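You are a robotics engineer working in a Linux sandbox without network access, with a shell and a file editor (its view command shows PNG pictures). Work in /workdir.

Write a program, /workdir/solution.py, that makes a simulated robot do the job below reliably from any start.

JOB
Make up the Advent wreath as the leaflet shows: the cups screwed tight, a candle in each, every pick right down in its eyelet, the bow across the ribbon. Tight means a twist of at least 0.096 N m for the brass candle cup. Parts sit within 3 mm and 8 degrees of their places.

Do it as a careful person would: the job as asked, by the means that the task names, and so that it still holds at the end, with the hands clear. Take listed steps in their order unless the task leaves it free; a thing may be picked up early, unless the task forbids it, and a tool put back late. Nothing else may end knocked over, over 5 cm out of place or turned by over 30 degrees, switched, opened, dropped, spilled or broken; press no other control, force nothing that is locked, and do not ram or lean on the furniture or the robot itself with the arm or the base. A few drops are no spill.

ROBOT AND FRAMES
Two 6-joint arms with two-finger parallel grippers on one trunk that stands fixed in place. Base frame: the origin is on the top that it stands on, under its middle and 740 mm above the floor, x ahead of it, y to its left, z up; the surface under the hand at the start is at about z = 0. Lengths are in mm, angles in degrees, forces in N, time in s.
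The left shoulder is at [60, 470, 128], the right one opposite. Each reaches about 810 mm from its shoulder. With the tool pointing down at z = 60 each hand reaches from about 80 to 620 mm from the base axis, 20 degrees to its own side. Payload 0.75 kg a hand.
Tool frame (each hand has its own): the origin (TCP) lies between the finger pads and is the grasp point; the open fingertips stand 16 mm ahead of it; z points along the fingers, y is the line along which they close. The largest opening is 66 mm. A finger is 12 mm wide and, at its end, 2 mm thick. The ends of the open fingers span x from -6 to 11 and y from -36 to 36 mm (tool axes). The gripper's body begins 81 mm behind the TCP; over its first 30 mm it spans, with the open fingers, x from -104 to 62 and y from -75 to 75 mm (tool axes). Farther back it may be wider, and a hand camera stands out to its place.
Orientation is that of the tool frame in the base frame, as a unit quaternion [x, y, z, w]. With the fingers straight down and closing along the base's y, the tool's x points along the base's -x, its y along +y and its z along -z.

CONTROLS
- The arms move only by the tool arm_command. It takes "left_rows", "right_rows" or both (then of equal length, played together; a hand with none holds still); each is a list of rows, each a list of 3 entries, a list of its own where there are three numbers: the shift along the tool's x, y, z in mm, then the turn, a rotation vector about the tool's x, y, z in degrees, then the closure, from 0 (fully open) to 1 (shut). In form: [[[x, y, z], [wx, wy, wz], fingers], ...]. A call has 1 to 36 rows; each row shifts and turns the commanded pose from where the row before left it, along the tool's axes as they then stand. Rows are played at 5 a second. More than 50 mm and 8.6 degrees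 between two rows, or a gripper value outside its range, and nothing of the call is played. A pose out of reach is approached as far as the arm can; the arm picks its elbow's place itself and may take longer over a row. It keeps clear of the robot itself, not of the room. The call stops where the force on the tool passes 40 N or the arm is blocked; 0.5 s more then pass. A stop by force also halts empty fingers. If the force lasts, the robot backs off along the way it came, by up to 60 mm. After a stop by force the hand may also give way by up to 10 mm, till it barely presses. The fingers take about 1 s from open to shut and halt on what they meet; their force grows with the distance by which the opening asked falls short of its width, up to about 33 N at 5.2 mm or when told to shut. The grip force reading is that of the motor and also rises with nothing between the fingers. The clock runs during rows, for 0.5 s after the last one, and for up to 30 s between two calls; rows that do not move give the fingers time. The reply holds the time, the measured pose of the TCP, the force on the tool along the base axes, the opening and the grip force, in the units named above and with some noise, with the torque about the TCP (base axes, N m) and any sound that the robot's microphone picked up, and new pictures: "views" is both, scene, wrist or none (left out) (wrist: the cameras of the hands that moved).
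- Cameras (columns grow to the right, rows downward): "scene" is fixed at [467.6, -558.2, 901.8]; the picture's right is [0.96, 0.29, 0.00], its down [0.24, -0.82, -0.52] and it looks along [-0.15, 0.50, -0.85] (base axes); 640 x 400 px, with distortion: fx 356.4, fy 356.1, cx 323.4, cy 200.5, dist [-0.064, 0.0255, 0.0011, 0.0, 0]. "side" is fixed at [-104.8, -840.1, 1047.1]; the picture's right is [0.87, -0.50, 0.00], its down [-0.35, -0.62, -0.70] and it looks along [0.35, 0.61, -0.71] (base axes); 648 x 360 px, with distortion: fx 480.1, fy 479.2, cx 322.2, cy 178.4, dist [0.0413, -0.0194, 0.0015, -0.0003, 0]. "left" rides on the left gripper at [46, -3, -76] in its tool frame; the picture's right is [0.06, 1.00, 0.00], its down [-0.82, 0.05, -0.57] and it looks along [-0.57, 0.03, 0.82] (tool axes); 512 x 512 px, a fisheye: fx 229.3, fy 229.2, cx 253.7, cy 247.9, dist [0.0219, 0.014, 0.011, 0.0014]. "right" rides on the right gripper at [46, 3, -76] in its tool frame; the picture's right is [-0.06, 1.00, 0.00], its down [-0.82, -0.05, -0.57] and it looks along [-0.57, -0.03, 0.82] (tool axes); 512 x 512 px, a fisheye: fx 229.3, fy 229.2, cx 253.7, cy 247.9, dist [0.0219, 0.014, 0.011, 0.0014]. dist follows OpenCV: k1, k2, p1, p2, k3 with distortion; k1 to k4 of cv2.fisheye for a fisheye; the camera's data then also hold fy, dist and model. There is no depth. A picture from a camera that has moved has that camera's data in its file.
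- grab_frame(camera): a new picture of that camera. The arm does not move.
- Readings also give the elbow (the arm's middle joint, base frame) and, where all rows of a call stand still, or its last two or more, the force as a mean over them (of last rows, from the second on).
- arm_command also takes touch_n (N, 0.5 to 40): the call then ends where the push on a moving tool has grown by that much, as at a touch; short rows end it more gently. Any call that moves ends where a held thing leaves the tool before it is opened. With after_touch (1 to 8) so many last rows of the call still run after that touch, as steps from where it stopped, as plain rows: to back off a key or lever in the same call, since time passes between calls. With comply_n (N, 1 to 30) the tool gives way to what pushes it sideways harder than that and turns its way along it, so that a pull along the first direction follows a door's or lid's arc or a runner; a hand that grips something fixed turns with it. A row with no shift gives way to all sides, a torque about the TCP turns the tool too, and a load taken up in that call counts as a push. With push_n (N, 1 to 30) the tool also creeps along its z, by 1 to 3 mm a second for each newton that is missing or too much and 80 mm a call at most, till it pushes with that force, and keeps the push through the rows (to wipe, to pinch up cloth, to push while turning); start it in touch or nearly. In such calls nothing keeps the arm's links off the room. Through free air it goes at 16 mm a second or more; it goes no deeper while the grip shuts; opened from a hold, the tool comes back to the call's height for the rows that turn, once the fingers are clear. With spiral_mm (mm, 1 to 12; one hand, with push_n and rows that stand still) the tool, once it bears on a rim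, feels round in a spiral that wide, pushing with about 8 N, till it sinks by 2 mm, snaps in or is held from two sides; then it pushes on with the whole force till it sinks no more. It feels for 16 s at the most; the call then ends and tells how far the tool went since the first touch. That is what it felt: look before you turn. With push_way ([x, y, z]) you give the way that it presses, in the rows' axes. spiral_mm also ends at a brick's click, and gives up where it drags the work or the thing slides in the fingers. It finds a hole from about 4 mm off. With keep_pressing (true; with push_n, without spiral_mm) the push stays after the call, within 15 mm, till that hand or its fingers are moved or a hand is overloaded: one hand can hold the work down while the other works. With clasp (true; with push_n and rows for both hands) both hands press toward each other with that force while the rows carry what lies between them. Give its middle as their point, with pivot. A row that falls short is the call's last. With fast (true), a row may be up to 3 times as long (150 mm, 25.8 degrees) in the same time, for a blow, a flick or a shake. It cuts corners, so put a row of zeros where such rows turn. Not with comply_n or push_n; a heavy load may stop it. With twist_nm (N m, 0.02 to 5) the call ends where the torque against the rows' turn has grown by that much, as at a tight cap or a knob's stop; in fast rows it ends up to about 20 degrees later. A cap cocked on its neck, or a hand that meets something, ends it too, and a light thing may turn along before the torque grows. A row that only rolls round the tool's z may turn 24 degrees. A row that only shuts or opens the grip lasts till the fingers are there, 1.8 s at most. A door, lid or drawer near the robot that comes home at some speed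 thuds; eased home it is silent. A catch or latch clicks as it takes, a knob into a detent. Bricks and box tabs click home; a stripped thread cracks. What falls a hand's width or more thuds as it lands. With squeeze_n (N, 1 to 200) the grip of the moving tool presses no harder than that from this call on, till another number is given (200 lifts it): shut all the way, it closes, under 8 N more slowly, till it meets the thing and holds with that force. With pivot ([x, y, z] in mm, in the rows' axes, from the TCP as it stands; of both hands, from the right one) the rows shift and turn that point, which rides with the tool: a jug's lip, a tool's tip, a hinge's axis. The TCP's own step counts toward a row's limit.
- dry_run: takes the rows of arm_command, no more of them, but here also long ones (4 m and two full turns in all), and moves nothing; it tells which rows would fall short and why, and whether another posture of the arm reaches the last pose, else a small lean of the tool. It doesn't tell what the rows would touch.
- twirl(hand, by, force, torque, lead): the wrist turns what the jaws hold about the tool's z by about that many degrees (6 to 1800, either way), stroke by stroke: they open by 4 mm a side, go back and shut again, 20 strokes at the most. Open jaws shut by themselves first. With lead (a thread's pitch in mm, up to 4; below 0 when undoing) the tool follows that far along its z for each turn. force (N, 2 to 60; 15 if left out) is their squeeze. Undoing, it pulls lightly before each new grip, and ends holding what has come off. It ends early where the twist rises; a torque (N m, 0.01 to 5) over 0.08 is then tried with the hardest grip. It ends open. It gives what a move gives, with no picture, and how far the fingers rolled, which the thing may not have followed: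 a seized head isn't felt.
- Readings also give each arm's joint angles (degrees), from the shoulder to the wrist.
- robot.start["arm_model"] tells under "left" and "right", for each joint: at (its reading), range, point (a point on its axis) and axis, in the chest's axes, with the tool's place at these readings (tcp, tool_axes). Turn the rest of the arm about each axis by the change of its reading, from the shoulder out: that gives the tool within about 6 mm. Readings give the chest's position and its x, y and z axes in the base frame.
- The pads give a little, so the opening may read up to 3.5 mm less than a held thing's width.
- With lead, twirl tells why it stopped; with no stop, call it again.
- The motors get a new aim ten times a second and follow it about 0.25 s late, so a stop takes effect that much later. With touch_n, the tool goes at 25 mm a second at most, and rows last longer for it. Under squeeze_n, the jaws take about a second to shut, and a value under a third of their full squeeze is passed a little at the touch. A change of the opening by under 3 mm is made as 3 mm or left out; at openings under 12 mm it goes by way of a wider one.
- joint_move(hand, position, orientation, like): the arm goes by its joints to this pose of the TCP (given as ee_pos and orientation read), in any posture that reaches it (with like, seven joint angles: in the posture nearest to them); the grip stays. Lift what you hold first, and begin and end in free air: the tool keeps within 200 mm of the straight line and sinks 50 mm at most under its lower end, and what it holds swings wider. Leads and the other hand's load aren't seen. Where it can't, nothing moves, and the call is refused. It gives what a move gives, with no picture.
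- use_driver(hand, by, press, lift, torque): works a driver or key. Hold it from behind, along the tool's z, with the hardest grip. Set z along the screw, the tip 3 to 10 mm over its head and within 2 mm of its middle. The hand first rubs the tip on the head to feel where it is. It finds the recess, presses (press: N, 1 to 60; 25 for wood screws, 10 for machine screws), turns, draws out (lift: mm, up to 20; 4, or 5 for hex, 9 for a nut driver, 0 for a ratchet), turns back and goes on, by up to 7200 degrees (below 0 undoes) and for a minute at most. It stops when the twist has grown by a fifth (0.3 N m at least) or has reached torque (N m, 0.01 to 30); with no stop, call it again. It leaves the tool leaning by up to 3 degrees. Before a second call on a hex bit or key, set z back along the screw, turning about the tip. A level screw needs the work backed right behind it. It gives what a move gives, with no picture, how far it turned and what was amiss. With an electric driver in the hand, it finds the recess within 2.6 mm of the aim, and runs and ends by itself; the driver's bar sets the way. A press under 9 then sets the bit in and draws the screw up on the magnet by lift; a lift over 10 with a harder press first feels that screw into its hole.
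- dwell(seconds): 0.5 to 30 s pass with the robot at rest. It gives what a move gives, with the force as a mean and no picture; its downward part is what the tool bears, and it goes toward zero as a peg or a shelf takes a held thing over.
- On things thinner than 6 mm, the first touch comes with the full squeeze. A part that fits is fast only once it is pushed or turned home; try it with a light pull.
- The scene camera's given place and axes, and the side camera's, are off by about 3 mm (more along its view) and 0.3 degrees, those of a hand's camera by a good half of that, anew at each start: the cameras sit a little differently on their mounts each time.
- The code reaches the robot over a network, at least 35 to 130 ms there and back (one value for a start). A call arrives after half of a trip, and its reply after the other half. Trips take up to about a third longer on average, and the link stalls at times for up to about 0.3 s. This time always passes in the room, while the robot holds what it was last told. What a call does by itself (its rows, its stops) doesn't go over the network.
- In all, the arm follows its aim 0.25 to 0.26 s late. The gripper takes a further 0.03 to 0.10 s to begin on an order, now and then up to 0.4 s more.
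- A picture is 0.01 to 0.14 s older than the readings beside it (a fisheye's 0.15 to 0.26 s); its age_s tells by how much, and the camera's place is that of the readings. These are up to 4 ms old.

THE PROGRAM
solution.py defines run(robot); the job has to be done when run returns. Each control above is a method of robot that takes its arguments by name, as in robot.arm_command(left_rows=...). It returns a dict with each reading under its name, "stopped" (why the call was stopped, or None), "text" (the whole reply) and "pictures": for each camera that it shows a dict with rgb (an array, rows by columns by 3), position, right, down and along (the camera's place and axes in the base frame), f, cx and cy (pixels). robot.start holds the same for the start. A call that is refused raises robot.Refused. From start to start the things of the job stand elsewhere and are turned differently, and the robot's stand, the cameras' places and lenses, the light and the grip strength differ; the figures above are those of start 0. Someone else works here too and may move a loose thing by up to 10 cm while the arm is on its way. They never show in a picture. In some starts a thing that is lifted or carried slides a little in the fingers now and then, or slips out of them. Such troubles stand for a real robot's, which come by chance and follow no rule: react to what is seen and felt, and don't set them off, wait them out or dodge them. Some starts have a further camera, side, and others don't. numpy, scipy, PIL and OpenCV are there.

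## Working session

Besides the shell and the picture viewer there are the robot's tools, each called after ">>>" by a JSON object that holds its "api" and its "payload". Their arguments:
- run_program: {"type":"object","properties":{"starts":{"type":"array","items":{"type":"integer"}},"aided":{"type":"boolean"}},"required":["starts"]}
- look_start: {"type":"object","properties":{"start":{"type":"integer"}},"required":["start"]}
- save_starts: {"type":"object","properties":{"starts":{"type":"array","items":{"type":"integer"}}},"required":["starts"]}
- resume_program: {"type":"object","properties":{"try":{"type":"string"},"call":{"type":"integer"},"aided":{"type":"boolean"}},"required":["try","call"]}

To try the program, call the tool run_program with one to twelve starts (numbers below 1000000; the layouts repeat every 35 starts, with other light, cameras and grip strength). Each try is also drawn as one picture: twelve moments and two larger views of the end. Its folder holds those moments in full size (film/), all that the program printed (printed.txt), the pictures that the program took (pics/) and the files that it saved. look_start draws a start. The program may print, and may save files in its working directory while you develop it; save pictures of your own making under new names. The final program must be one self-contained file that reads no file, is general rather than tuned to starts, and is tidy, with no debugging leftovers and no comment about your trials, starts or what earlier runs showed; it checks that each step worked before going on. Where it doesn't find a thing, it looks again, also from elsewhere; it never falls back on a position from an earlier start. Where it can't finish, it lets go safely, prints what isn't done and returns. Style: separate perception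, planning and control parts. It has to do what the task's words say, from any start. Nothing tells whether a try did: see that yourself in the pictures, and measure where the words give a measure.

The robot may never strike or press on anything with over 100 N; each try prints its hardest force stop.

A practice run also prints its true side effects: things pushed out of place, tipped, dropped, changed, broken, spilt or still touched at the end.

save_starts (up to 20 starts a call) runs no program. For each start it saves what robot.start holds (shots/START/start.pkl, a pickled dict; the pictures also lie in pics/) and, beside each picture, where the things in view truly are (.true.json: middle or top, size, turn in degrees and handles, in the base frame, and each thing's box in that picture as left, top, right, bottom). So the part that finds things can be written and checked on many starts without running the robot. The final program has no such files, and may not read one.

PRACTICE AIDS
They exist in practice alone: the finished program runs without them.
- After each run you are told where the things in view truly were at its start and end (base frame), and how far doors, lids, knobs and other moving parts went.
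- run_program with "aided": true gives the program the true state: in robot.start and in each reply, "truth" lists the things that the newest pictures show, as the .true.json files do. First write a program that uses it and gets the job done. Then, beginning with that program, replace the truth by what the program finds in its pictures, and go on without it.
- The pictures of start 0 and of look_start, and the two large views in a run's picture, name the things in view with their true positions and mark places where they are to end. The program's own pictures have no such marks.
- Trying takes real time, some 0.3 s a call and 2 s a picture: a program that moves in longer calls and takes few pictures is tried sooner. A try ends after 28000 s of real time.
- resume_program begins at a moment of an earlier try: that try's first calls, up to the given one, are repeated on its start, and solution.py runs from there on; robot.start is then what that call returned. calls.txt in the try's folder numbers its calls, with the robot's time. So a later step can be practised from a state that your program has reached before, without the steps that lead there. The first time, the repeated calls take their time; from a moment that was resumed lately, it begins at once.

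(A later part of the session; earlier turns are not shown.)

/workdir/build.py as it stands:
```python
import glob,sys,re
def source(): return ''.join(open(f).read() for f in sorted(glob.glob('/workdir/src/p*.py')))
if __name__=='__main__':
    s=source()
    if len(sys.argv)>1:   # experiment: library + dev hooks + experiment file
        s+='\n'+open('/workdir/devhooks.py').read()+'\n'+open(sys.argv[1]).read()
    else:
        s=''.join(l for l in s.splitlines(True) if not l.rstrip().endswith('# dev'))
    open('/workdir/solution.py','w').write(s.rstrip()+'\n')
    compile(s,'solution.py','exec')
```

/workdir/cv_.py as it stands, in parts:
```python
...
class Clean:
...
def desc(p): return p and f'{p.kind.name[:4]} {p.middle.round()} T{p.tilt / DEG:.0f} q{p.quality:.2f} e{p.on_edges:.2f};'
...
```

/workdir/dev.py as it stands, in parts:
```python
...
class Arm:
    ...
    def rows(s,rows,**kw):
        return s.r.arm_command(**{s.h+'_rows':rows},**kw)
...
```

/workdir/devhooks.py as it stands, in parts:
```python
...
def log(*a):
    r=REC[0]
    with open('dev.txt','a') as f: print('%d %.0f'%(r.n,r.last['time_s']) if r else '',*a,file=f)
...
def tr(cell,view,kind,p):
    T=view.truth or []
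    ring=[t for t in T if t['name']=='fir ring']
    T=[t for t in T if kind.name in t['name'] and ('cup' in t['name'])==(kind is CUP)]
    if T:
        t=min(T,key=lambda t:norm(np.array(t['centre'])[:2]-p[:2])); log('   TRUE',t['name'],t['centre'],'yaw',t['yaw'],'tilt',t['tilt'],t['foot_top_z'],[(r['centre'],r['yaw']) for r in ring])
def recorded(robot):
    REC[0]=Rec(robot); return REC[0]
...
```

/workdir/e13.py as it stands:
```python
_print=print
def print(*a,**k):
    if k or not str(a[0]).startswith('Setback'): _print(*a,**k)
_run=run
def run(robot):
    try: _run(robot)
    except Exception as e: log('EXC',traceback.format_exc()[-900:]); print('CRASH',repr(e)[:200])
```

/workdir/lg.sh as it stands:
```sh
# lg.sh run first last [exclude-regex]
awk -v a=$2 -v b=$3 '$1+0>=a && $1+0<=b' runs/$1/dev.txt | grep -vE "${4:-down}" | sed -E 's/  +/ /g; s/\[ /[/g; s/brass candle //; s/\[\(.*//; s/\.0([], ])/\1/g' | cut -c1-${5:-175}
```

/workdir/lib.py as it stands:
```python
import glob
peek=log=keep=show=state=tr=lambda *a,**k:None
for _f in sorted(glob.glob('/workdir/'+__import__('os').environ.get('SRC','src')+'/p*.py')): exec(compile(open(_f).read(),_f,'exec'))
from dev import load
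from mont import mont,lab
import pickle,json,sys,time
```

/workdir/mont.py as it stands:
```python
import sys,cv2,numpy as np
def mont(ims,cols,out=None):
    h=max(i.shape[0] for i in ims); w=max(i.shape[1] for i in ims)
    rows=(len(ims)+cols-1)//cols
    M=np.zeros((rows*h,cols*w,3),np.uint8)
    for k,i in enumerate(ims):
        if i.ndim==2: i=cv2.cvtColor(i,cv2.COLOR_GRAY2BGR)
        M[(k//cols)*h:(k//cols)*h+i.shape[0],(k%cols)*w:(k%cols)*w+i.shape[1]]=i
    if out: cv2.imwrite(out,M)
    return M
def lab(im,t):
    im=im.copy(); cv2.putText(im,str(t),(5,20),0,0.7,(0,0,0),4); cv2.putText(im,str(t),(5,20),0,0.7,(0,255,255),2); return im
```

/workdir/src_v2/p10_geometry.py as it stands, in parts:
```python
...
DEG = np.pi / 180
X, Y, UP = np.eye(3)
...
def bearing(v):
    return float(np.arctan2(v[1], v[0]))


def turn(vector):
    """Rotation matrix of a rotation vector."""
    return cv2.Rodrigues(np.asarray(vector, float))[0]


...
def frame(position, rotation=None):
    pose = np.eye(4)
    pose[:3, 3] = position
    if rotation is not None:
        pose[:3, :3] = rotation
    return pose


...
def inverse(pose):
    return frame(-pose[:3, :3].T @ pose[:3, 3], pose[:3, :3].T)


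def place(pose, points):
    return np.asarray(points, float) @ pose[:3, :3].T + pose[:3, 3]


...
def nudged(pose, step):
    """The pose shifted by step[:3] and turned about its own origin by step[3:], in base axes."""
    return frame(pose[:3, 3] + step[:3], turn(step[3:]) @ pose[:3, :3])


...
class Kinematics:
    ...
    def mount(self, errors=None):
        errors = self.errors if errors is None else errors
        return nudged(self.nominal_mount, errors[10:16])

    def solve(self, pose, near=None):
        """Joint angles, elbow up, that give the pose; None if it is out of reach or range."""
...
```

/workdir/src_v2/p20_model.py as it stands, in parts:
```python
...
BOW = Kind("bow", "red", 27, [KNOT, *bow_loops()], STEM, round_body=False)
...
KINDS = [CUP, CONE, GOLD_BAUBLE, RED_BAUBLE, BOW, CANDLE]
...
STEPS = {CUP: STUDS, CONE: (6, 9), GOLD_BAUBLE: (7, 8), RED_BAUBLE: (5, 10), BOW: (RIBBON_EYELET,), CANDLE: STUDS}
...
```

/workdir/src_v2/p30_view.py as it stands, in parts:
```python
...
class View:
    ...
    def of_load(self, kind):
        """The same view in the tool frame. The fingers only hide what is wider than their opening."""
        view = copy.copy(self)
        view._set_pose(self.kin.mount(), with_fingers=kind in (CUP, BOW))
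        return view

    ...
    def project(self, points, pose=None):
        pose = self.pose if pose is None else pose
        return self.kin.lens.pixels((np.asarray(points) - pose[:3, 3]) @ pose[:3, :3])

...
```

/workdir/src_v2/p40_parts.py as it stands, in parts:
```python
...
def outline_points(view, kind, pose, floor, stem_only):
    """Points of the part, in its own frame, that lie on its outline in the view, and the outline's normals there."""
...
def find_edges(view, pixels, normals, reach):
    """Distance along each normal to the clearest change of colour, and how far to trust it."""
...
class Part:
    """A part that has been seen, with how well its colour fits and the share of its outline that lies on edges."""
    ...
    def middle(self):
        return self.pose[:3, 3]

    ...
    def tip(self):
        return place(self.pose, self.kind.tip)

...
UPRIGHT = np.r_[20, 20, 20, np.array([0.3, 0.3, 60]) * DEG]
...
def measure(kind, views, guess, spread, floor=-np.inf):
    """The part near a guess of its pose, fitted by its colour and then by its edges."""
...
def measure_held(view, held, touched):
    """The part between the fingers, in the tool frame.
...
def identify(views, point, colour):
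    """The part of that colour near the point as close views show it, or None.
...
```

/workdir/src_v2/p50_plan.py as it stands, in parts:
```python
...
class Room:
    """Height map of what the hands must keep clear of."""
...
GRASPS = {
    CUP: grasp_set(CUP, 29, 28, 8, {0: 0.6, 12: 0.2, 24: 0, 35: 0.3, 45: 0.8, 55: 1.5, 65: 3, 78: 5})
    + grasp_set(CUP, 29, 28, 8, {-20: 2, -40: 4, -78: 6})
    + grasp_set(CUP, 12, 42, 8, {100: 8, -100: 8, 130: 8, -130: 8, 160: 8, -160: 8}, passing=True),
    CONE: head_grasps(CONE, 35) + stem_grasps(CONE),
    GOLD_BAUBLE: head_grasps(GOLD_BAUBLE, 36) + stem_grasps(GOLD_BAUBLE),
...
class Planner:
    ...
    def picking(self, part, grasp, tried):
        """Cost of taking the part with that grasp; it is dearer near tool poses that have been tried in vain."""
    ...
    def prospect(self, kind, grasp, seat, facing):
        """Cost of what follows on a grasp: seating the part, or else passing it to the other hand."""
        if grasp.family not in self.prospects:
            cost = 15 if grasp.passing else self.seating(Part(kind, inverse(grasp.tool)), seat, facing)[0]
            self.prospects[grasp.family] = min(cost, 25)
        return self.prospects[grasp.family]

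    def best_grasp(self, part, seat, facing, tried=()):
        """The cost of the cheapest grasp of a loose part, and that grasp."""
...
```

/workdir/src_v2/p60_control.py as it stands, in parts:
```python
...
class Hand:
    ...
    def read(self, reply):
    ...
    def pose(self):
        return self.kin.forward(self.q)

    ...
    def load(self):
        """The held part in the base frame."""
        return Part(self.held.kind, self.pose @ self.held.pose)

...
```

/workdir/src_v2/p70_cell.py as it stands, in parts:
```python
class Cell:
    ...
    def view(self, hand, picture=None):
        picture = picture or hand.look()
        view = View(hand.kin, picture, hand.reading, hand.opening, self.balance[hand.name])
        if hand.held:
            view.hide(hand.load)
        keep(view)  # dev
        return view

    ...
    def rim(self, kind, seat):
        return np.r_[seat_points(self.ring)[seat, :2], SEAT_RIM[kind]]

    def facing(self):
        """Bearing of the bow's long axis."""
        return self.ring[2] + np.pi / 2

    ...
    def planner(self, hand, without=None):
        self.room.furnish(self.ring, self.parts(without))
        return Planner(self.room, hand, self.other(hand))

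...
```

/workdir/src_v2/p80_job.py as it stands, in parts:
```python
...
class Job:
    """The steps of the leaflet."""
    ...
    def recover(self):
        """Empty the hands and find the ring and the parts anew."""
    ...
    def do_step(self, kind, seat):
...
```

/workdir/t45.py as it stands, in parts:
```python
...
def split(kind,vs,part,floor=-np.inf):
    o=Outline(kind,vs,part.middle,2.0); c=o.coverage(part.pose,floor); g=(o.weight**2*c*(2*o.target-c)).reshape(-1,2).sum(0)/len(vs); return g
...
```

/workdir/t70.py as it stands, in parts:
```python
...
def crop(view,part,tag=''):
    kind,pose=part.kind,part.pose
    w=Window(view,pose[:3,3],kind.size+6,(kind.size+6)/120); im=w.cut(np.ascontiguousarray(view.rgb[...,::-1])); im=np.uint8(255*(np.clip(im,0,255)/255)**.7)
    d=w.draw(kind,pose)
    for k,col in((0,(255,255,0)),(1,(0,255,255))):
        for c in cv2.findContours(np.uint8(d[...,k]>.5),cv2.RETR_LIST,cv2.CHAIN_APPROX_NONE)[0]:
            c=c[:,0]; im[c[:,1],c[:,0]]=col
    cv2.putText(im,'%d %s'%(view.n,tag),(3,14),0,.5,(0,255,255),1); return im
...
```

View /workdir/v/a.png

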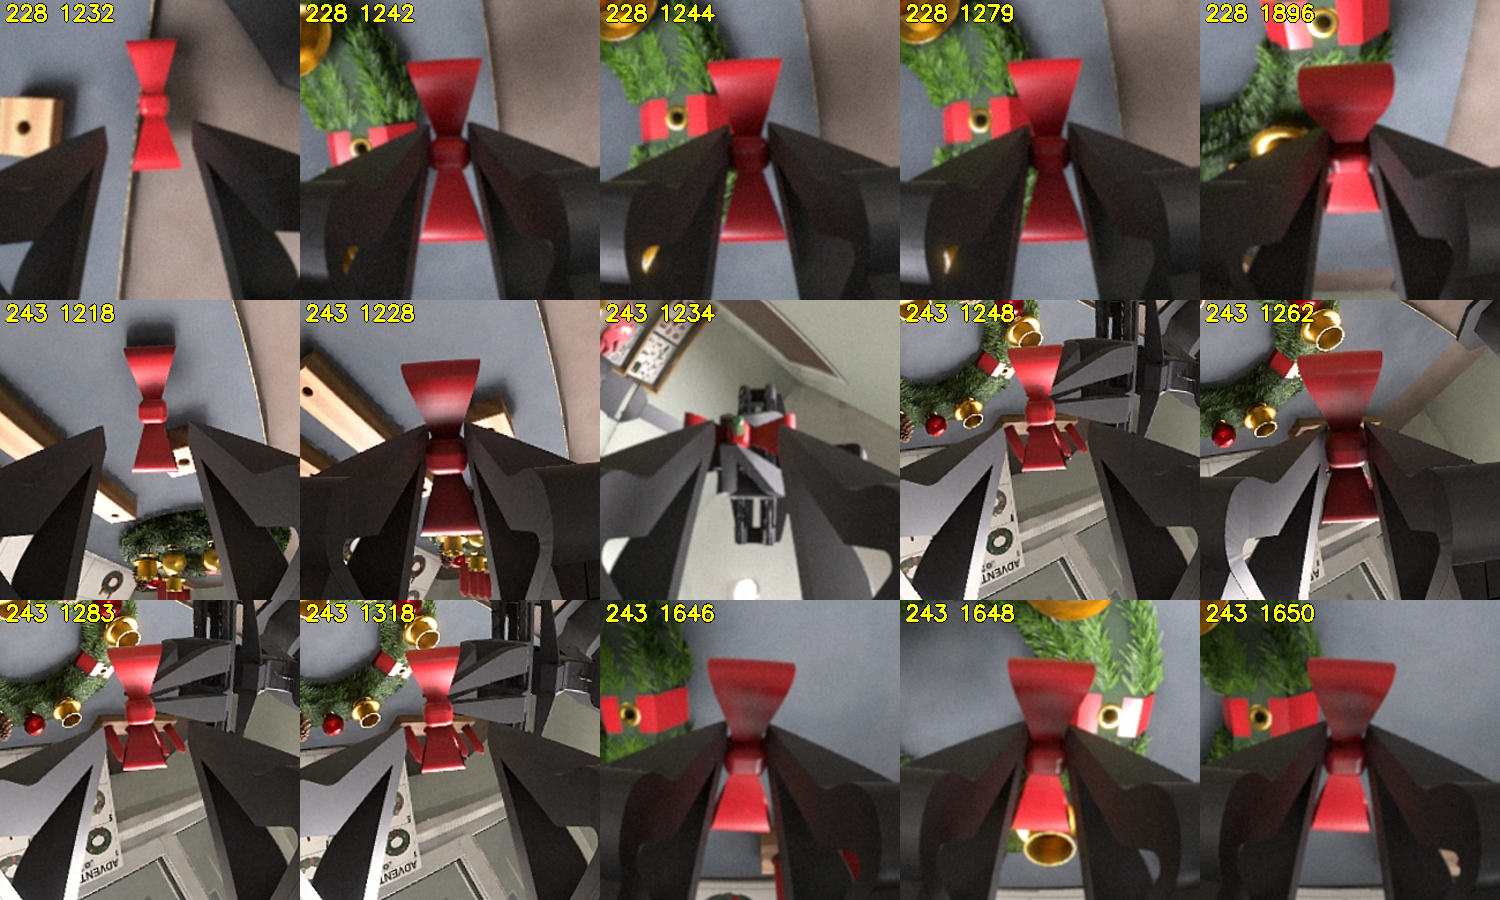

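```bash
cd /workdir && cat > t72.py <<'E'
from t70 import *
s=Clean('036_start228'); c=s.c
V=[s.view(n) for n in (1224,1226,1229)]
p=identify(V,np.array([183,-336,27.]),'red'); print(desc(p),bearing(p.pose[:3,0])/DEG)
c.ring=np.array([359,-68,c.ring[2]]); c.loose=[p]; c.mounted=[(k,x) for k in KINDS[:4] for x in STEPS[k]]
h=c.hands[1]; pl=c.planner(h,p); rim=c.rim(BOW,STEPS[BOW][0]); print(rim)
for g in GRASPS[BOW][:14]:
    print(round(g.family[1]/DEG),g.cost,'%.1f %.1f'%(pl.prospect(BOW,g,rim,c.facing()),pl.picking(p,g,())),end=' | ')
cost,g=pl.best_grasp(p,rim,c.facing()); print('best',g.family[1]/DEG)
ims=[crop(v,p) for v in V]
hv=s.view(1232,33); rel=inverse(hv.pose@inverse(h.kin.mount()))@p.pose; print('hover rel',rel[:3,3],np.arctan2(rel[0,2],-rel[2,2])/DEG)
held=Part(BOW,inverse(g.tool))
for n in (1242,1277,1303,1332,1362,1389,1415,1445,1473):
    v=s.view(n,13); held=measure_held(v,held,n>1242)
    print(n,held.middle.round(1),held.tip.round(1),'pitch %.1f'%(np.arctan2(held.pose[0,2],-held.pose[2,2])/DEG),*['%.2f'%o[0].on_edges for o in measure_held.options])
    ims.append(crop(v.of_load(BOW),held))
mont(ims[:8],4,'v/a.png')
E
python t72.py; sed -n '/^def bow_loops/,/^class/p' src/p20_model.py; cat sim.py | head -60
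```

```text
bow [ 182. -334.   28.] T3 q0.94 e0.47; 102.56464609093034
[264.1 -72.2  42.5]
0 0 0.1 13.9 | 0 0 0.1 14.9 | 10 0 0.5 inf | 10 0 0.5 5.4 | -10 0.3 0.2 4.0 | -10 0.3 0.2 inf | 20 0.6 0.8 inf | 20 0.6 0.8 1.8 | -20 1.2 0.4 0.2 | -20 1.2 0.4 inf | 30 3 1.4 inf | 30 3 1.4 2.0 | -30 4 0.4 0.2 | -30 4 0.4 inf | best -20.0
hover rel [ 2.4  2.5 54.7] 19.5510420848904
1242 [1.1 0.3 7. ] [-11.2   0.6  31.1] pitch 27.0 0.47 0.63 0.63
1277 [1.1 0.4 7.2] [-11.1   0.7  31.2] pitch 26.9 0.65 0.65 0.65
1303 [1.1 0.4 7.1] [-11.1   0.8  31.2] pitch 26.9 0.64 0.64 0.63
1332 [1.1 0.4 7.1] [-11.1   0.7  31.2] pitch 26.9 0.65 0.65 0.64
1362 [1.  0.4 7.1] [-11.1   0.8  31.2] pitch 26.8 0.65 0.65 0.65
1389 [1.1 0.4 7.1] [-11.1   0.8  31.2] pitch 26.8 0.64 0.64 0.64
1415 [1.1 0.4 7.1] [-11.1   0.8  31.2] pitch 26.8 0.65 0.63 0.64
1445 [1.  0.4 7.1] [-11.1   0.8  31.2] pitch 26.8 0.65 0.66 0.65
1473 [1.  0.4 7.1] [-11.1   0.7  31.2] pitch 26.8 0.64 0.64 0.58
def bow_loops():
    """The strips of the bow's two loops."""
    course = [(5, 3.5, 25.5), (17, 8, 21), (26, 11.5, 18.5), (32, 12.7, 21), (34, 13, 27)]
    course += [(x, y, 54 - z) for x, y, z in course[-2::-1]]
    return [np.array([(side * x, edge * y, z) for x, y, z in pair for edge in (1, -1)], float)
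            for pair in itertools.pairwise(course) for side in (1, -1)]


class Kind:
# offline check of planning with ideal motion and perception: sim.py starts [lying]
import lib
from lib import *
import traceback
np.set_printoptions(precision=0,suppress=True,linewidth=200)
NM={'bra':CUP,'pin':CONE,'gol':GOLD_BAUBLE,'red':RED_BAUBLE,'sti':BOW,'adv':CANDLE}
HALF={CUP:16,CONE:31,GOLD_BAUBLE:25.5,RED_BAUBLE:25.5,BOW:18,CANDLE:50}
REST={CUP:(54,108,180,0),CONE:(88,68),GOLD_BAUBLE:(70,),RED_BAUBLE:(70,),BOW:(34,54,90,180),CANDLE:(90,)}
Hand.DEAD_BAND=Hand.DEAD_BAND*1e-3; Hand.DEAD_BAND_PER_LOAD=Hand.DEAD_BAND*0; Hand.STIFFNESS=Hand.STIFFNESS*1e6
S=dict(t=0,turn=0,notes=[],flips=0)
def setq(h,a): h.aim=h.reading=np.array(a); h.torques=h.kin.weight_torques(h.reading)
def command(h,aims,**o):
    rows=h._rows(aims); S['t']+=.6+.2*len(rows); a=h.pose; setq(h,rows[-1][0])
    if h.closure==1 and not h.held: S['turn']+=norm(difference(a,h.pose)[3:]); h.twist=.3 if S['turn']>19 else .05
    if h.closure<1: h.opening=66*(1-h.closure)
Hand.command=command; Hand._learn=lambda *a:0
def jm(h,a): S['flips']+=norm(a-h.aim)>.1; S['t']+=3; setq(h,a)
Hand._joint_move=jm
Hand.look=lambda h:(command(h,[h.aim]),h.robot.start['pictures'][h.name])[1]
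def close(job,h,g,k): h.closure=1; h.opening=g.width-1; S['t']+=2
Job.close=close
lib.measure=lambda k,v,g,*a:Part(k,g); lib.measure_held=lambda v,h,t:h; lib.measure_held.options=[]; lib.looks_fallen=lambda *a:0
def examine(c,p): assert len(c.look_round(p.middle,p))==3; return p
Cell.examine=examine; Cell.sight_seat=lambda c,v,k,s:c.rim(k,s); Cell.sight_cup=lambda c,v,s,r:Part(CUP,shifted(c.seated(CUP,s).pose,r*UP))
Cell.survey=lambda c:0; Cell.locate_ring=lambda c,h:0
def feel(job,h,tool,n): h.touch_down(tool,h.held.tip,SEAT_DEPTH[h.held.kind]-3); S['turn']=0; S['t']+=10; return True
Job.feel_in=feel
def log(*a):
    if a[0] in('grasp','screw','handover to','TROUBLE'):
        t=' '.join('%.0f'%x if isinstance(x,float) else str(x) for x in a)
        if VERB or a[0] in('handover to','TROUBLE') or a[0]=='screw' and a[5]<90 or a[0]=='grasp' and float(a[2][5:])>9: S['notes'].append(S['step']+' '+t)
lib.log=log; lib.print=lambda *a:0
class R: pass
def world(s,lying,seed=0):
    rng=np.random.default_rng(s+100*seed); r=R(); r.start=pickle.load(open(f'shots/{s}/start.pkl','rb')); job=Job(r); c=job.cell; A={}
    for f in glob.glob(f'/workdir/shots/{s}/pics/*.true.json'):
        for t in json.load(open(f))['things']: A[(t['name'],tuple(t['centre']))]=t
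    t=[t for t in A.values() if t['name']=='fir ring'][0]; c.ring=np.r_[t['centre'][:2],(t['yaw']-90)*DEG]; c.room=Room(c.ring,[h.kin.shoulder for h in c.hands]); laid=set()
    for t in sorted(A.values(),key=lambda t:t['foot_top_z'][0]):
        if t['name']=='fir ring': continue
        k=NM[t['name'][:3]]; p=np.array(t['centre']); tilt=t['tilt']; yaw=t['yaw']*DEG; near=np.hypot(c.room.x-p[0],c.room.y-p[1]); g=0 if t['foot_top_z'][0]<6 else 12
        if k is CANDLE or k is not CUP and t['foot_top_z'][0]>13: c.room.ground[near<30]=32; g=t['foot_top_z'][0]
        elif g==0: c.room.ground[near<70]=0
        if lying and k not in laid:
            laid.add(k); tilt=rng.choice(REST[k]); yaw=rng.uniform(0,7); g=12
            for _ in range(999):
                p=np.r_[rng.uniform(170,470),rng.uniform(0,330)*np.sign(p[1]),30]
                if min(norm((p-o['centre'])[:2])-(110 if o['name']=='fir ring' else 0) for o in A.values())>65+30*(k is CANDLE) and all(norm(p-o.middle)>90 for o in c.loose): break
        if tilt>9: yaw=rng.uniform(0,7)
        Rm=turn(UP*yaw)@turn((X if abs(tilt-34)>3 else Y)*tilt*DEG); pose=frame(p+Rm[:,2]*(-k.tip[2]-HALF[k]),Rm); pose[2,3]+=g-place(pose,k.corners)[:,2].min(); c.loose.append(Part(k,pose))
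    for h in c.hands: setq(h,h.rest_posture)
    return job
VERB=0
_route=Planner.route
def route(p,goal):
    try: return _route(p,goal)
    except Trouble:
        f=[x.name for x in traceback.extract_stack()[-4:-1]]
        S['notes'].append(f"{f} {p.hand.q/DEG} {p.hand.pose[:3,3]} {[round(p.clearance(q)) for q in [p.hand.q]+p._raised(p.hand.q)]} -> {goal/DEG} {p.kin.forward(goal)[:3,3]} {[round(p.clearance(q)) for q in [goal]+p._raised(goal)]}"); raise
Planner.route=route
```

View /workdir/v/a.png

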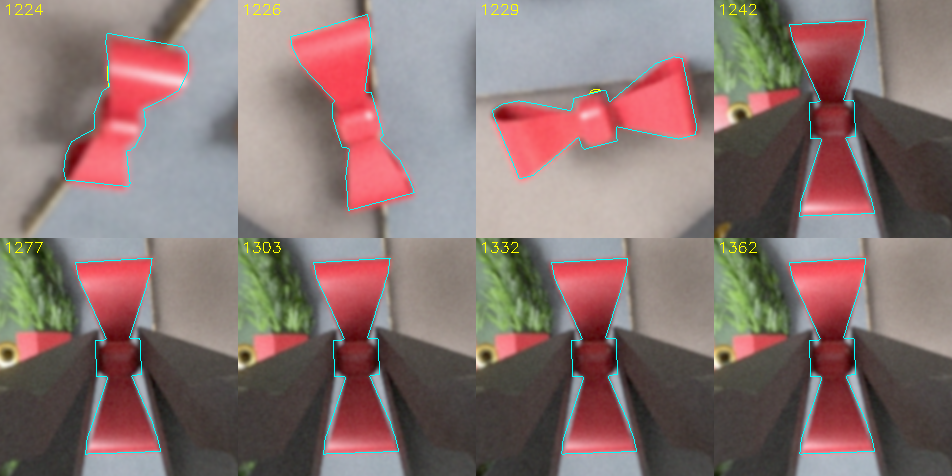

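```bash
cd /workdir && cat > t73.py <<'E'
from t70 import *
import lib
np.set_printoptions(precision=3,suppress=True,linewidth=200)
def deform(P,a):
    # a: 2x4 per loop: length, width, height, rise
    P=P.copy(); 
    for k,sg in enumerate((1,-1)):
        m=(P[:,0]*sg>6.5)&(P[:,2]>-13)
        x=np.abs(P[m,0]); P[m,0]*=1+a[k,0]; P[m,1]*=1+a[k,1]; P[m,2]=P[m,2]*(1+a[k,2])+x*a[k,3]
    return P
def shape(V,pose):
    a=np.zeros((2,4)); K=copy.copy(BOW); sh=np.zeros((len(V),2))
    for reach in (6,6,5,5,4,4,3,3,2,2,2,2):
        K.corners=deform(BOW.corners,a); rows=[];offs=[];ws=[]
        for k,v in enumerate(V):
            pts,nor=outline_points(v,K,pose,-np.inf,False); px=v.project(place(pose,pts))
            J=np.zeros((len(pts),12+2*len(V)))
            for j in range(8):
                d=np.zeros(8); d[j]=.01; J[:,j]=((v.project(place(pose,deform(pts,d.reshape(2,4))))-px)*nor).sum(1)/.01
            for j,i in enumerate((0,1,2,5)):
                d=np.zeros(6); d[i]=.01; J[:,8+j]=((v.project(place(nudged(pose,d),pts))-px)*nor).sum(1)/.01
            J[:,12+2*k:14+2*k]=nor
            o,t=find_edges(v,px+sh[k],nor,reach); rows.append(J); offs.append(o); ws.append(t)
        J,o,w=map(np.concatenate,(rows,offs,ws)); st=np.zeros(J.shape[1])
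        for _ in range(4):
            ag=1/(1+((o-J@st)/(.15*reach**1.7))**2); W=J.T*w*ag; st=np.linalg.solve(W@J+np.eye(len(st))*.1,W@o)
        a+=st[:8].reshape(2,4); pose=nudged(pose,np.r_[st[8:11],0,0,st[11]]); sh+=st[12:].reshape(-1,2)
    print(a,pose[:3,3],bearing(pose[:3,0])/DEG,'share',(ag*w).mean(),'shift',np.abs(sh).mean())
if __name__=='__main__':
  for run,ns,c,yaw in (('036_start218',[1209,1211,1214,1217,1267,1269,1273,1276,1326,1328,1331,1336,1386,1388,1391,1394,1443,1446,1449,1452,1510,1568],(128,-220,27),-136),('036_start228',[1224,1226,1229,1232],(183,-336,27),-78)):
    s=Clean(run); V=[s.view(n,30) for n in ns]
    p=measure(BOW,V[:4],frame(c,turn(UP*yaw*DEG)),UPRIGHT); shape(V,p.pose)
E
python t73.py
```

```text
[[ 0.16   0.135 -0.258 -0.002]
 [ 0.053  0.095 -0.448 -0.037]] [ 129.429 -222.476    4.78 ] -136.31682887517576 share 0.46766390910622396 shift 9.397533949374157
[[ 0.036  0.075 -0.447  0.078]
 [ 0.082  0.049 -0.167  0.067]] [ 179.497 -334.521   18.705] -78.09352991799285 share 0.5014225544291473 shift 4.356297293723381
```

```bash
cd /workdir && sed -i 's/np.eye(len(st))\*.1/np.diag(np.r_[[.1]*10,1e7,.1,[.3]*2*len(V)])/; s/; shape(V,p.pose)/; p.pose[2,3]=27.5; shape(V,p.pose)/' t73.py && python t73.py && python - <<'E'
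import cv2,glob
from mont import *
ims=[]
for run,n,cx,cy in (('218',1211,0,0),('218',1388,0,0),('228',1277,0,0)):
    f=glob.glob(f'runs/036_start{run}/pics/{n}_*.png')[0]; im=cv2.imread(f)
    m=(im[...,2].astype(int)>2*im[...,1].astype(int))&(im[...,2]>90); nl,L,st,ce=cv2.connectedComponentsWithStats(cv2.dilate(np.uint8(m),np.ones((9,9)))); k=1+st[1:,4].argmax()
    ims.append(cv2.resize(cv2.getRectSubPix(im,(170,170),tuple(ce[k])),(510,510),interpolation=cv2.INTER_CUBIC))
mont(ims,3,'v/a.png')
E
```

```text
[[ 0.045 -0.006 -0.259  0.008]
 [-0.029 -0.028 -0.254 -0.023]] [ 134.66  -217.826   27.5  ] -135.9897396592574 share 0.45463813944552517 shift 5.411122636863182
[[-0.043 -0.002 -0.436  0.122]
 [ 0.034 -0.013 -0.094  0.035]] [ 181.882 -334.196   27.5  ] -77.69692159475704 share 0.47834477839633754 shift 1.3816440811726942
```

View /workdir/v/a.png

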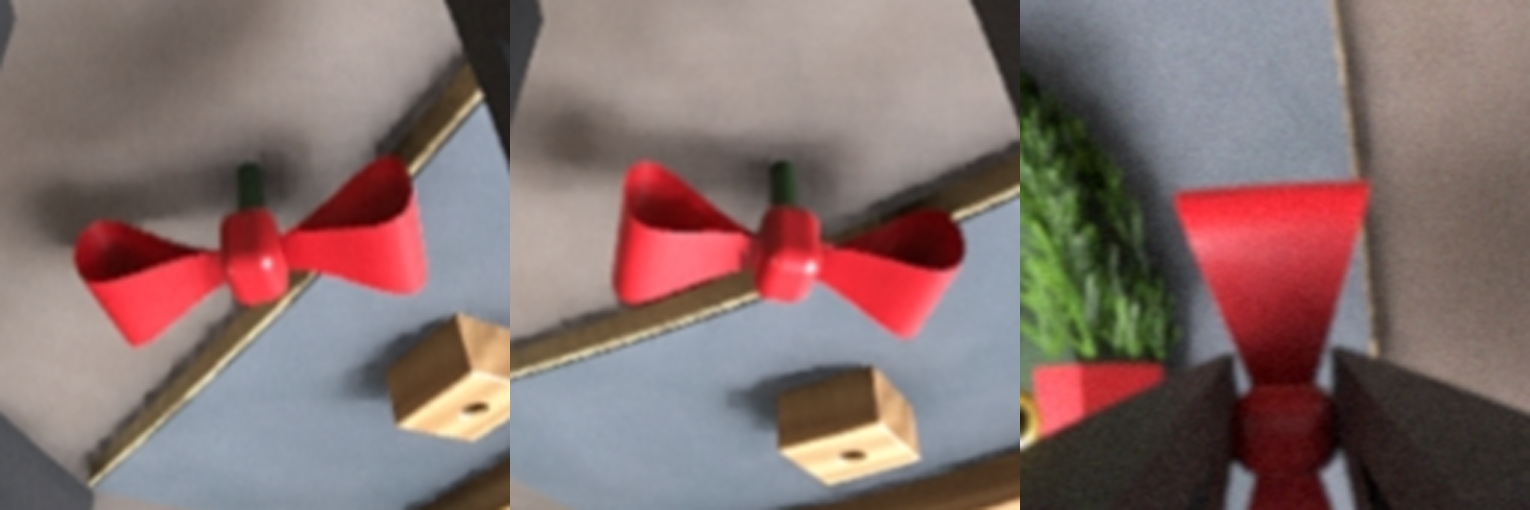

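```bash
cd /workdir && cat e14.py; sed -n '/^def tr(/,/^def state/p' devhooks.py | cut -c1-260; grep -n "^def \|^class " devhooks.py; python - <<'E'
import json
for n in ('1220_left','1224_right','1232_right','1242_right'):
    j=json.load(open(f'runs/036_start228/pics/{n}.json')); print(n,{k:v for k,v in j.items() if 'time' in k or 'age' in k})
E
awk '$1+0>=1135 && $1+0<=1190 {printf "%d:%.1f ", $1, $2-p} {p=$2}' runs/036_start228/calls.txt; ls runs/036_start228/pics | sort -n | tail -1; head -3 runs/036_start228/calls.txt
```

```text
exec(open('/workdir/e13.py').read())
def do_all(self):
    c=self.cell; cached_start(c,c.robot)
    odd=[p.kind for p in c.loose if p.tilt>12*DEG and p.kind is not CANDLE]
    todo=[]
    for k in STEPS:
        todo+=[(k,s) for s in STEPS[k][:odd.count(k)]]
    if len(todo)<3 and CUP not in odd: todo.append((CUP,int(c.ring[0])%4))
    if len(todo)<3: todo.append((CANDLE,[s for k,s in todo if k is CUP][0]))
    if len(todo)<4 and CONE not in odd: todo.append((CONE,6))
    self.to_do=todo[:4]
    while self.to_do and REC[0].last['time_s']<900:
        log('=====', self.to_do[0][0].name, self.to_do[0][1])
        self.do_step(*self.to_do[0]); self.to_do.pop(0)
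Job.do_all=do_all
_find=Cell.find
def find(c,kind):
    for p in list(c.loose):
        if p.kind is kind and p.tilt>12*DEG:
            f=c.examine(p)
            if f and f.kind is kind: return f
    return _find(c,kind)
Cell.find=find
_rec=Job.recover
def recover(j):
    if REC[0].last['time_s']>1000: raise Trouble('time is up')
    _rec(j)
Job.recover=recover
def tr(cell,view,kind,p):
    T=view.truth or []
    ring=[t for t in T if t['name']=='fir ring']
    T=[t for t in T if kind.name in t['name'] and ('cup' in t['name'])==(kind is CUP)]
    if T:
        t=min(T,key=lambda t:norm(np.array(t['centre'])[:2]-p[:2])); log('   TRUE',t['name'],t['centre'],'yaw',t['yaw'],'tilt',t['tilt'],t['foot_top_z'],[(r['centre'],r['yaw']) for r in ring])
def recorded(robot):
    REC[0]=Rec(robot); return REC[0]
def cached_start(cell,robot):
    """calibration and first survey, cached by start"""
    st=robot.start
    key='/workdir/cache/c%d_%d_%d.pkl'%(st['pictures']['left']['rgb'].astype(int).sum()//100000,st['left_ee_pos'][0],st['right_ee_pos'][1])
    if os.path.exists(key):
        cell.ring,cell.hands[0].kin.errors,cell.hands[1].kin.errors,ground,loose=pickle.load(open(key,'rb'))
        cell.room=Room(cell.ring,[h.kin.shoulder for h in cell.hands]); cell.room.ground=ground; cell.loose=[Part(KINDS[k],p,q) for k,p,q in loose]
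        for h in cell.hands: h.renew_aim(); h.go([h.rest_posture])
    else:
        cell.calibrate(); cell.survey()
        pickle.dump((cell.ring,cell.hands[0].kin.errors,cell.hands[1].kin.errors,cell.room.ground,[(KINDS.index(p.kind),p.pose,p.quality) for p in cell.loose]),open(key,'wb'))
def peek(cell,hand,kind,p):
    try:
        if 'truth' in cell.robot.start: cell.robot.grab_frame(camera=hand.name); tr(cell,cell.robot,kind,p)
    except Exception as e: log('peek',repr(e))
5:def log(*a):
8:def state(h,tag=''):
10:def keep(view):
13:def show(view,part,tag,rim=None):
27:def tr(cell,view,kind,p):
33:def recorded(robot):
35:def cached_start(cell,robot):
46:def peek(cell,hand,kind,p):
1220_left {'age_s': 0.227}
1224_right {'age_s': 0.248}
1232_right {'age_s': 0.225}
1242_right {'age_s': 0.241}
1135:0.9 1136:0.9 1137:0.8 1138:0.8 1139:0.9 1140:0.8 1141:0.9 1142:0.8 1143:0.9 1144:1.4 1145:1.1 1146:1.2 1147:2.0 1148:3.7 1149:0.9 1150:3.6 1151:0.8 1152:2.7 1153:0.9 1154:6.3 1155:0.8 1156:5.4 1157:1.2 1158:5.1 1159:0.8 1160:2.7 1161:0.8 1162:8.0 1163:3.1 1164:0.8 1165:3.5 1166:4.4 1167:0.9 1168:1.3 1169:1.2 1170:1.3 1171:1.2 1172:1.3 1173:1.8 1174:2.1 1175:1.4 1176:3.1 1177:0.9 1178:2.1 1179:0.8 1180:2.9 1181:1.5 1182:0.8 1183:0.9 1184:0.8 1185:0.9 1186:0.8 1187:1.8 1188:1.4 1189:1.5 1190:0.8 2170_left.png
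1 1.1 s joint_move
2 2.2 s joint_move
3 4.8 s arm_command
```

```bash
cd /workdir && cat > mkr.py <<'E'
# mkr.py run kindIndex: state for resuming a clean run at the beginning of that kind's step
from cv_ import *
s=Clean(sys.argv[1]); c=s.c
pickle.dump((sys.argv[1].split('start')[1],c.ring,[h.kin.errors for h in c.hands],int(sys.argv[2])),open('cache/resume.pkl','wb'))
E
cat > e16.py <<'E'
exec(open('/workdir/e13.py').read())
def _run(robot):
    no,ring,errors,k=pickle.load(open('/workdir/cache/resume.pkl','rb'))
    robot=recorded(robot); now=robot.start; first=pickle.load(open(f'/workdir/shots/{no}/start.pkl','rb'))
    robot.start={**first,'truth':[]}; job=Job(robot); c=job.cell
    for h,e in zip(c.hands,errors): h.kin.errors=e; h.read(now); h.closure=1-h.opening/66
    c.ring=ring; c.room=Room(ring,[h.kin.shoulder for h in c.hands]); c.mounted=[(x,s) for x in KINDS[:k] for s in STEPS[x]]
    _look=Job.look_at_load; n=[0]
    def look(j,hand,*a,**kw):
        n[0]+=1
        if n[0]>5: raise SystemExit
        v=_look(j,hand,*a,**kw); L=hand.load
        log('   EST centre',place(L.pose,np.r_[0,0,-9.]),'tilt %.1f yaw %.0f'%(L.tilt/DEG,bearing(L.pose[:3,0])/DEG),'tipz %.1f'%L.tip[2]); tr(c,v,L.kind,L.middle); return v
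    Job.look_at_load=look
    job.recover()
    try: job.do_step(KINDS[k],STEPS[KINDS[k]][0])
    except SystemExit: pass
E
sed -n 1,12p devhooks.py | cut -c1-200; grep -n "class Rec" -A22 dev.py | cut -c1-160; python mkr.py 036_start228 4 && python build.py e16.py
```

```text
import sys,pickle,time,os,traceback; sys.path.insert(0,'/workdir')
from dev import Rec
np.set_printoptions(precision=1,suppress=True,linewidth=250)
REC=[None]; LAST=[None]
def log(*a):
    r=REC[0]
    with open('dev.txt','a') as f: print('%d %.0f'%(r.n,r.last['time_s']) if r else '',*a,file=f)
def state(h,tag=''):
    log('  ',tag,h.name[0],h.pose[:3,3],'F',h.force,'op',h.opening,h.reply[h.name+'_grasp_force'],h.reply['stopped'] or '')
def keep(view):
    r=REC[0]; view.n=r.n; view.truth=getattr(r,'truth',None)
    with open('views.pkl','ab') as f: pickle.dump((r.n,view.pose,view.kin.errors,view.reading,view.opening),f)
7:class Rec:
8-    """records every call"""
9-    def __init__(s,robot):
10-        s._r=robot; s.start=robot.start; s.Refused=robot.Refused; s.n=0; s._save('start',{},robot.start); s.last=robot.start
11-    def _save(s,name,kw,d):
12-        e=dict(d)
13-        e['text']='\n'.join(l for l in d.get('text','').split('\n') if not l.startswith(('left','right','chest','time_s')))
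14-        if d.get('pictures'):
15-            e['pictures']={k:{**v,'rgb':cv2.imencode('.jpg',v['rgb'][...,::-1].copy(),[cv2.IMWRITE_JPEG_QUALITY,90,cv2.IMWRITE_JPEG_SAMPLING_FACTOR,cv2.IMWRI
16-        with open('log.pkl','ab') as f: pickle.dump((s.n,name,kw,e),f)
17-    def __getattr__(s,name):
18-        def f(**kw):
19-            d=getattr(s._r,name)(**kw); s.n+=1; s._save(name,kw,d)
20-            if 'left_ee_pos' in d: s.last=d
21-            s.truth=d.get('truth')
22-            return d
23-        return f
24-class Lazy(dict):
25-    def __getitem__(s,k):
26-        v=dict.__getitem__(s,k)
27-        if k!='rgb': return v
28-        im=cv2.imdecode(v,1); return im[...,::-1].copy() if v.ravel()[0]==255 else im
29-def load(run):
```

>>> {"api": "resume_program", "payload": {"try": "036_start228", "call": 1155, "aided": true}}

```text
start 228: the program ran to its end; ended at 2197 s after 228 calls; force stops 0; side effects: aw bow is still touched; picture: runs/038_start228/film.png
truly, at the start (base frame, mm): fir ring middle [360.0, -60.0, 32.0], turned -87.0 degrees; advent candle middle [435.0, 123.0, 63.0], turned -87.0 degrees; advent candle middle [432.0, 183.0, 63.0], turned -87.0 degrees; advent candle middle [430.0, 243.0, 63.0], turned -87.0 degrees; advent candle middle [427.0, 303.0, 63.0], turned -87.0 degrees; red bauble pick middle [461.0, -247.0, 38.0], turned -150.0 degrees; pine cone pick middle [562.0, -361.0, 14.0], turned 60.0 degrees; gold bauble pick middle [408.0, -427.0, 38.0], turned 156.0 degrees; gold bauble pick middle [341.0, -251.0, 40.0], turned -87.0 degrees; red bauble pick middle [345.0, -331.0, 40.0], turned -87.0 degrees; pine cone pick middle [348.0, -411.0, 45.0], turned -87.0 degrees; stiff bow pick middle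 [183.0, -336.0, 18.0], turned -78.0 degrees; brass candle cup middle [332.0, 131.0, 28.0], turned -31.0 degrees; brass candle cup middle [374.0, 267.0, 28.0], turned -120.0 degrees; brass candle cup middle [205.0, 172.0, 28.0], turned 84.0 degrees; brass candle cup middle [231.0, 319.0, 28.0], turned 96.0 degrees
truly, at the end (base frame, mm): fir ring middle [359.0, -64.0, 32.0], turned -89.0 degrees; advent candle middle [435.0, 123.0, 63.0], turned -87.0 degrees; advent candle middle [432.0, 183.0, 63.0], turned -87.0 degrees; advent candle middle [430.0, 243.0, 63.0], turned -87.0 degrees; advent candle middle [427.0, 303.0, 63.0], turned -87.0 degrees; red bauble pick middle [334.0, -157.0, 52.0], turned -122.0 degrees; pine cone pick middle [380.0, 28.0, 57.0], turned -103.0 degrees; gold bauble pick middle [448.0, -38.0, 52.0], turned -143.0 degrees; gold bauble pick middle [449.0, -87.0, 52.0], turned -76.0 degrees; red bauble pick middle [330.0, 27.0, 52.0], turned -85.0 degrees; pine cone pick middle [383.0, -156.0, 57.0], turned -43.0 degrees; stiff bow pick middle [263.0, -68.0, 74.0], turned -89.0 degrees; brass candle cup middle [291.0, -133.0, 60.0], turned -61.0 degrees; brass candle cup middle [423.0, 4.0, 60.0], turned 64.0 degrees; brass candle cup middle [426.0, -130.0, 60.0], turned 57.0 degrees; brass candle cup middle [288.0, 1.0, 60.0], turned 63.0 degrees
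```

```bash
cd /workdir && cp solution_v2.py solution.py; sh lg.sh 038_start228 40 230 "down|survey" 165
```

```text
48 1997 examine bow [183.6 -335.1 28.6] T2 q0.94
48 1997 TRUE stiff bow pick [183, -336, 18] yaw -78 tilt 0 [0, 36] 
48 1997 grasp right cost 1.8 1 -20.0
51 2005 hover bow [182.3 -334.9 30.6] T2 q0.93
56 2011 at [-0.6 0. -0.6]
57 2013 closed r [181.2 -332.1 37.3] F [-0.1 0.5 0.9] op 14.1 24.2 
61 2021 held moved [1.1 0.4 -1.5 0.8 -7.9 -0.6] tip [-11.4 0.1 31.9] op 14.1 0.49 0.64 0.61
61 2021 held bow [1.2 0.4 8. ] T152 q1.00
61 2021 EST centre [201.2 -54.7 85.3] tilt 7.6 yaw 91 tipz 67.5
61 2021 TRUE stiff bow pick [202, -56, 83] yaw -89 tilt 2 [63, 102] 
63 2024 seat 4 [4] [262.5 -59.2 45. ] ring [357.4 -57.7 180.9]
69 2031 poke 0 [-0.3 0.3 2.9] end [-0. 0.] [0. 4. 8.6] 14.1
70 2031 TRUE stiff bow pick [263, -61, 61] yaw -90 tilt 5 [40, 82] 
78 2040 poke 1 [1. -0.6 2.9] end [-0.2 0.4] [-0.7 -0.8 4.2] 14.1
79 2040 TRUE stiff bow pick [264, -61, 61] yaw -90 tilt 6 [39, 82] 
87 2049 poke 2 [-1.3 -0.4 3.9] end [0. 0.] [1.3 5.9 5.7] 14.1
88 2049 TRUE stiff bow pick [262, -62, 61] yaw -90 tilt 5 [41, 82] 
91 2054 held moved [-0. 0.1 0.1 -0. 0.3 0.1] tip [-11.3 0.2 32.1] op 14.1 0.67 0.68 0.63
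91 2054 held bow [1.1 0.5 8.1] T153 q1.00
91 2054 EST centre [199.9 -58.7 83.1] tilt 0.6 yaw 91 tipz 65.1
91 2054 TRUE stiff bow pick [201, -61, 81] yaw -90 tilt 6 [59, 102] 
93 2056 seat 4 [4] [262.4 -59.2 45. ] ring [357.4 -57.7 180.9]
101 2066 poke 0 [1.2 0.7 2. ] end [-0. -0.] [-0.6 2.9 5.6] 14.1
102 2066 TRUE stiff bow pick [264, -60, 60] yaw -90 tilt 5 [38, 81] 
109 2074 poke 1 [-0.8 -0.7 3.6] end [0. 0.] [0.5 6.2 8.6] 14.1
110 2074 TRUE stiff bow pick [263, -62, 61] yaw -90 tilt 5 [40, 82] 
126 2090 poke 2 [-0.2 0.8 -6.5] end [0.3 -0. ] [1.4 4.7 8.9] 14.1
127 2090 TRUE stiff bow pick [263, -61, 51] yaw -90 tilt 4 [31, 72] 
130 2094 held moved [-0. 0. -0. -0. 0. 0.1] tip [-11.3 0.2 32.1] op 14.1 0.66 0.66 0.63
130 2094 held bow [1.1 0.5 8.1] T153 q1.00
130 2094 EST centre [200.9 -58.8 85.9] tilt 0.2 yaw 91 tipz 67.9
130 2094 TRUE stiff bow pick [202, -61, 83] yaw -89 tilt 5 [62, 105] 
132 2096 seat 4 [4] [262.1 -60.5 45. ] ring [357.1 -58.8 181. ]
139 2105 poke 0 [2.7 -0.5 3. ] end [-0.9 -0.1] [0.5 4.3 9.8] 14.1
140 2105 TRUE stiff bow pick [265, -61, 61] yaw -89 tilt 5 [39, 82] 
150 2116 poke 1 [2. -1.1 3.6] end [0.1 0. ] [0.3 3.6 2.5] 14.1
151 2116 TRUE stiff bow pick [265, -62, 61] yaw -90 tilt 4 [41, 82] 
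158 2124 poke 2 [-2.7 0.1 4.3] end [-0. 0.] [-0.7 0.3 4.8] 14.1
159 2124 TRUE stiff bow pick [261, -64, 62] yaw -90 tilt 5 [41, 83] 
162 2128 held moved [-0. 0. 0. -0. -0. 0.1] tip [-11.3 0.2 32.1] op 14.1 0.66 0.66 0.64
162 2128 held bow [1.1 0.5 8.1] T153 q1.00
162 2128 EST centre [200.2 -60.7 85.1] tilt 0.3 yaw 91 tipz 67.1
162 2128 TRUE stiff bow pick [201, -63, 83] yaw -89 tilt 5 [61, 104] 
164 2131 seat 4 [4] [262.2 -60.7 45. ] ring [357.2 -59.1 181. ]
178 2146 poke 0 [0.4 0.7 -5.5] end [-0. -0.7] [0. -0.6 9.1] 14.1
179 2146 TRUE stiff bow pick [263, -63, 52] yaw -89 tilt 5 [31, 73] 
191 2158 poke 1 [0.3 -0. 1.9] end [-0. 0.] [-0.3 5.4 5.6] 14.1
192 2158 TRUE stiff bow pick [263, -63, 60] yaw -89 tilt 4 [39, 80] 
204 2171 poke 2 [-1.3 -0.8 -5.9] end [-0.2 -0.2] [-0.9 2.2 7.6] 14.1
205 2171 TRUE stiff bow pick [263, -64, 52] yaw -89 tilt 5 [31, 73] 
208 2175 held moved [-0. -0. -0. -0. -0. 0.1] tip [-11.3 0.2 32.1] op 14.1 0.67 0.67 0.65
208 2175 held bow [1.1 0.4 8.1] T153 q1.00
208 2175 EST centre [201.8 -59.3 83.1] tilt 0.3 yaw 91 tipz 65.1
208 2175 TRUE stiff bow pick [203, -61, 81] yaw -89 tilt 5 [60, 102] 
210 2178 seat 4 [4] [261.5 -64.5 45. ] ring [356.4 -62.3 181.3]
217 2186 poke 0 [-1. 1.2 2.6] end [0.4 0.2] [1.4 6.4 9.8] 14.1
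218 2186 TRUE stiff bow pick [261, -66, 60] yaw -89 tilt 5 [39, 81] 
226 2195 poke 1 [-0. -1.8 3.9] end [0.2 1.5] [-0.6 3.1 3.1] 14.1
227 2195 TRUE stiff bow pick [264, -67, 61] yaw -89 tilt 4 [41, 82] 
```

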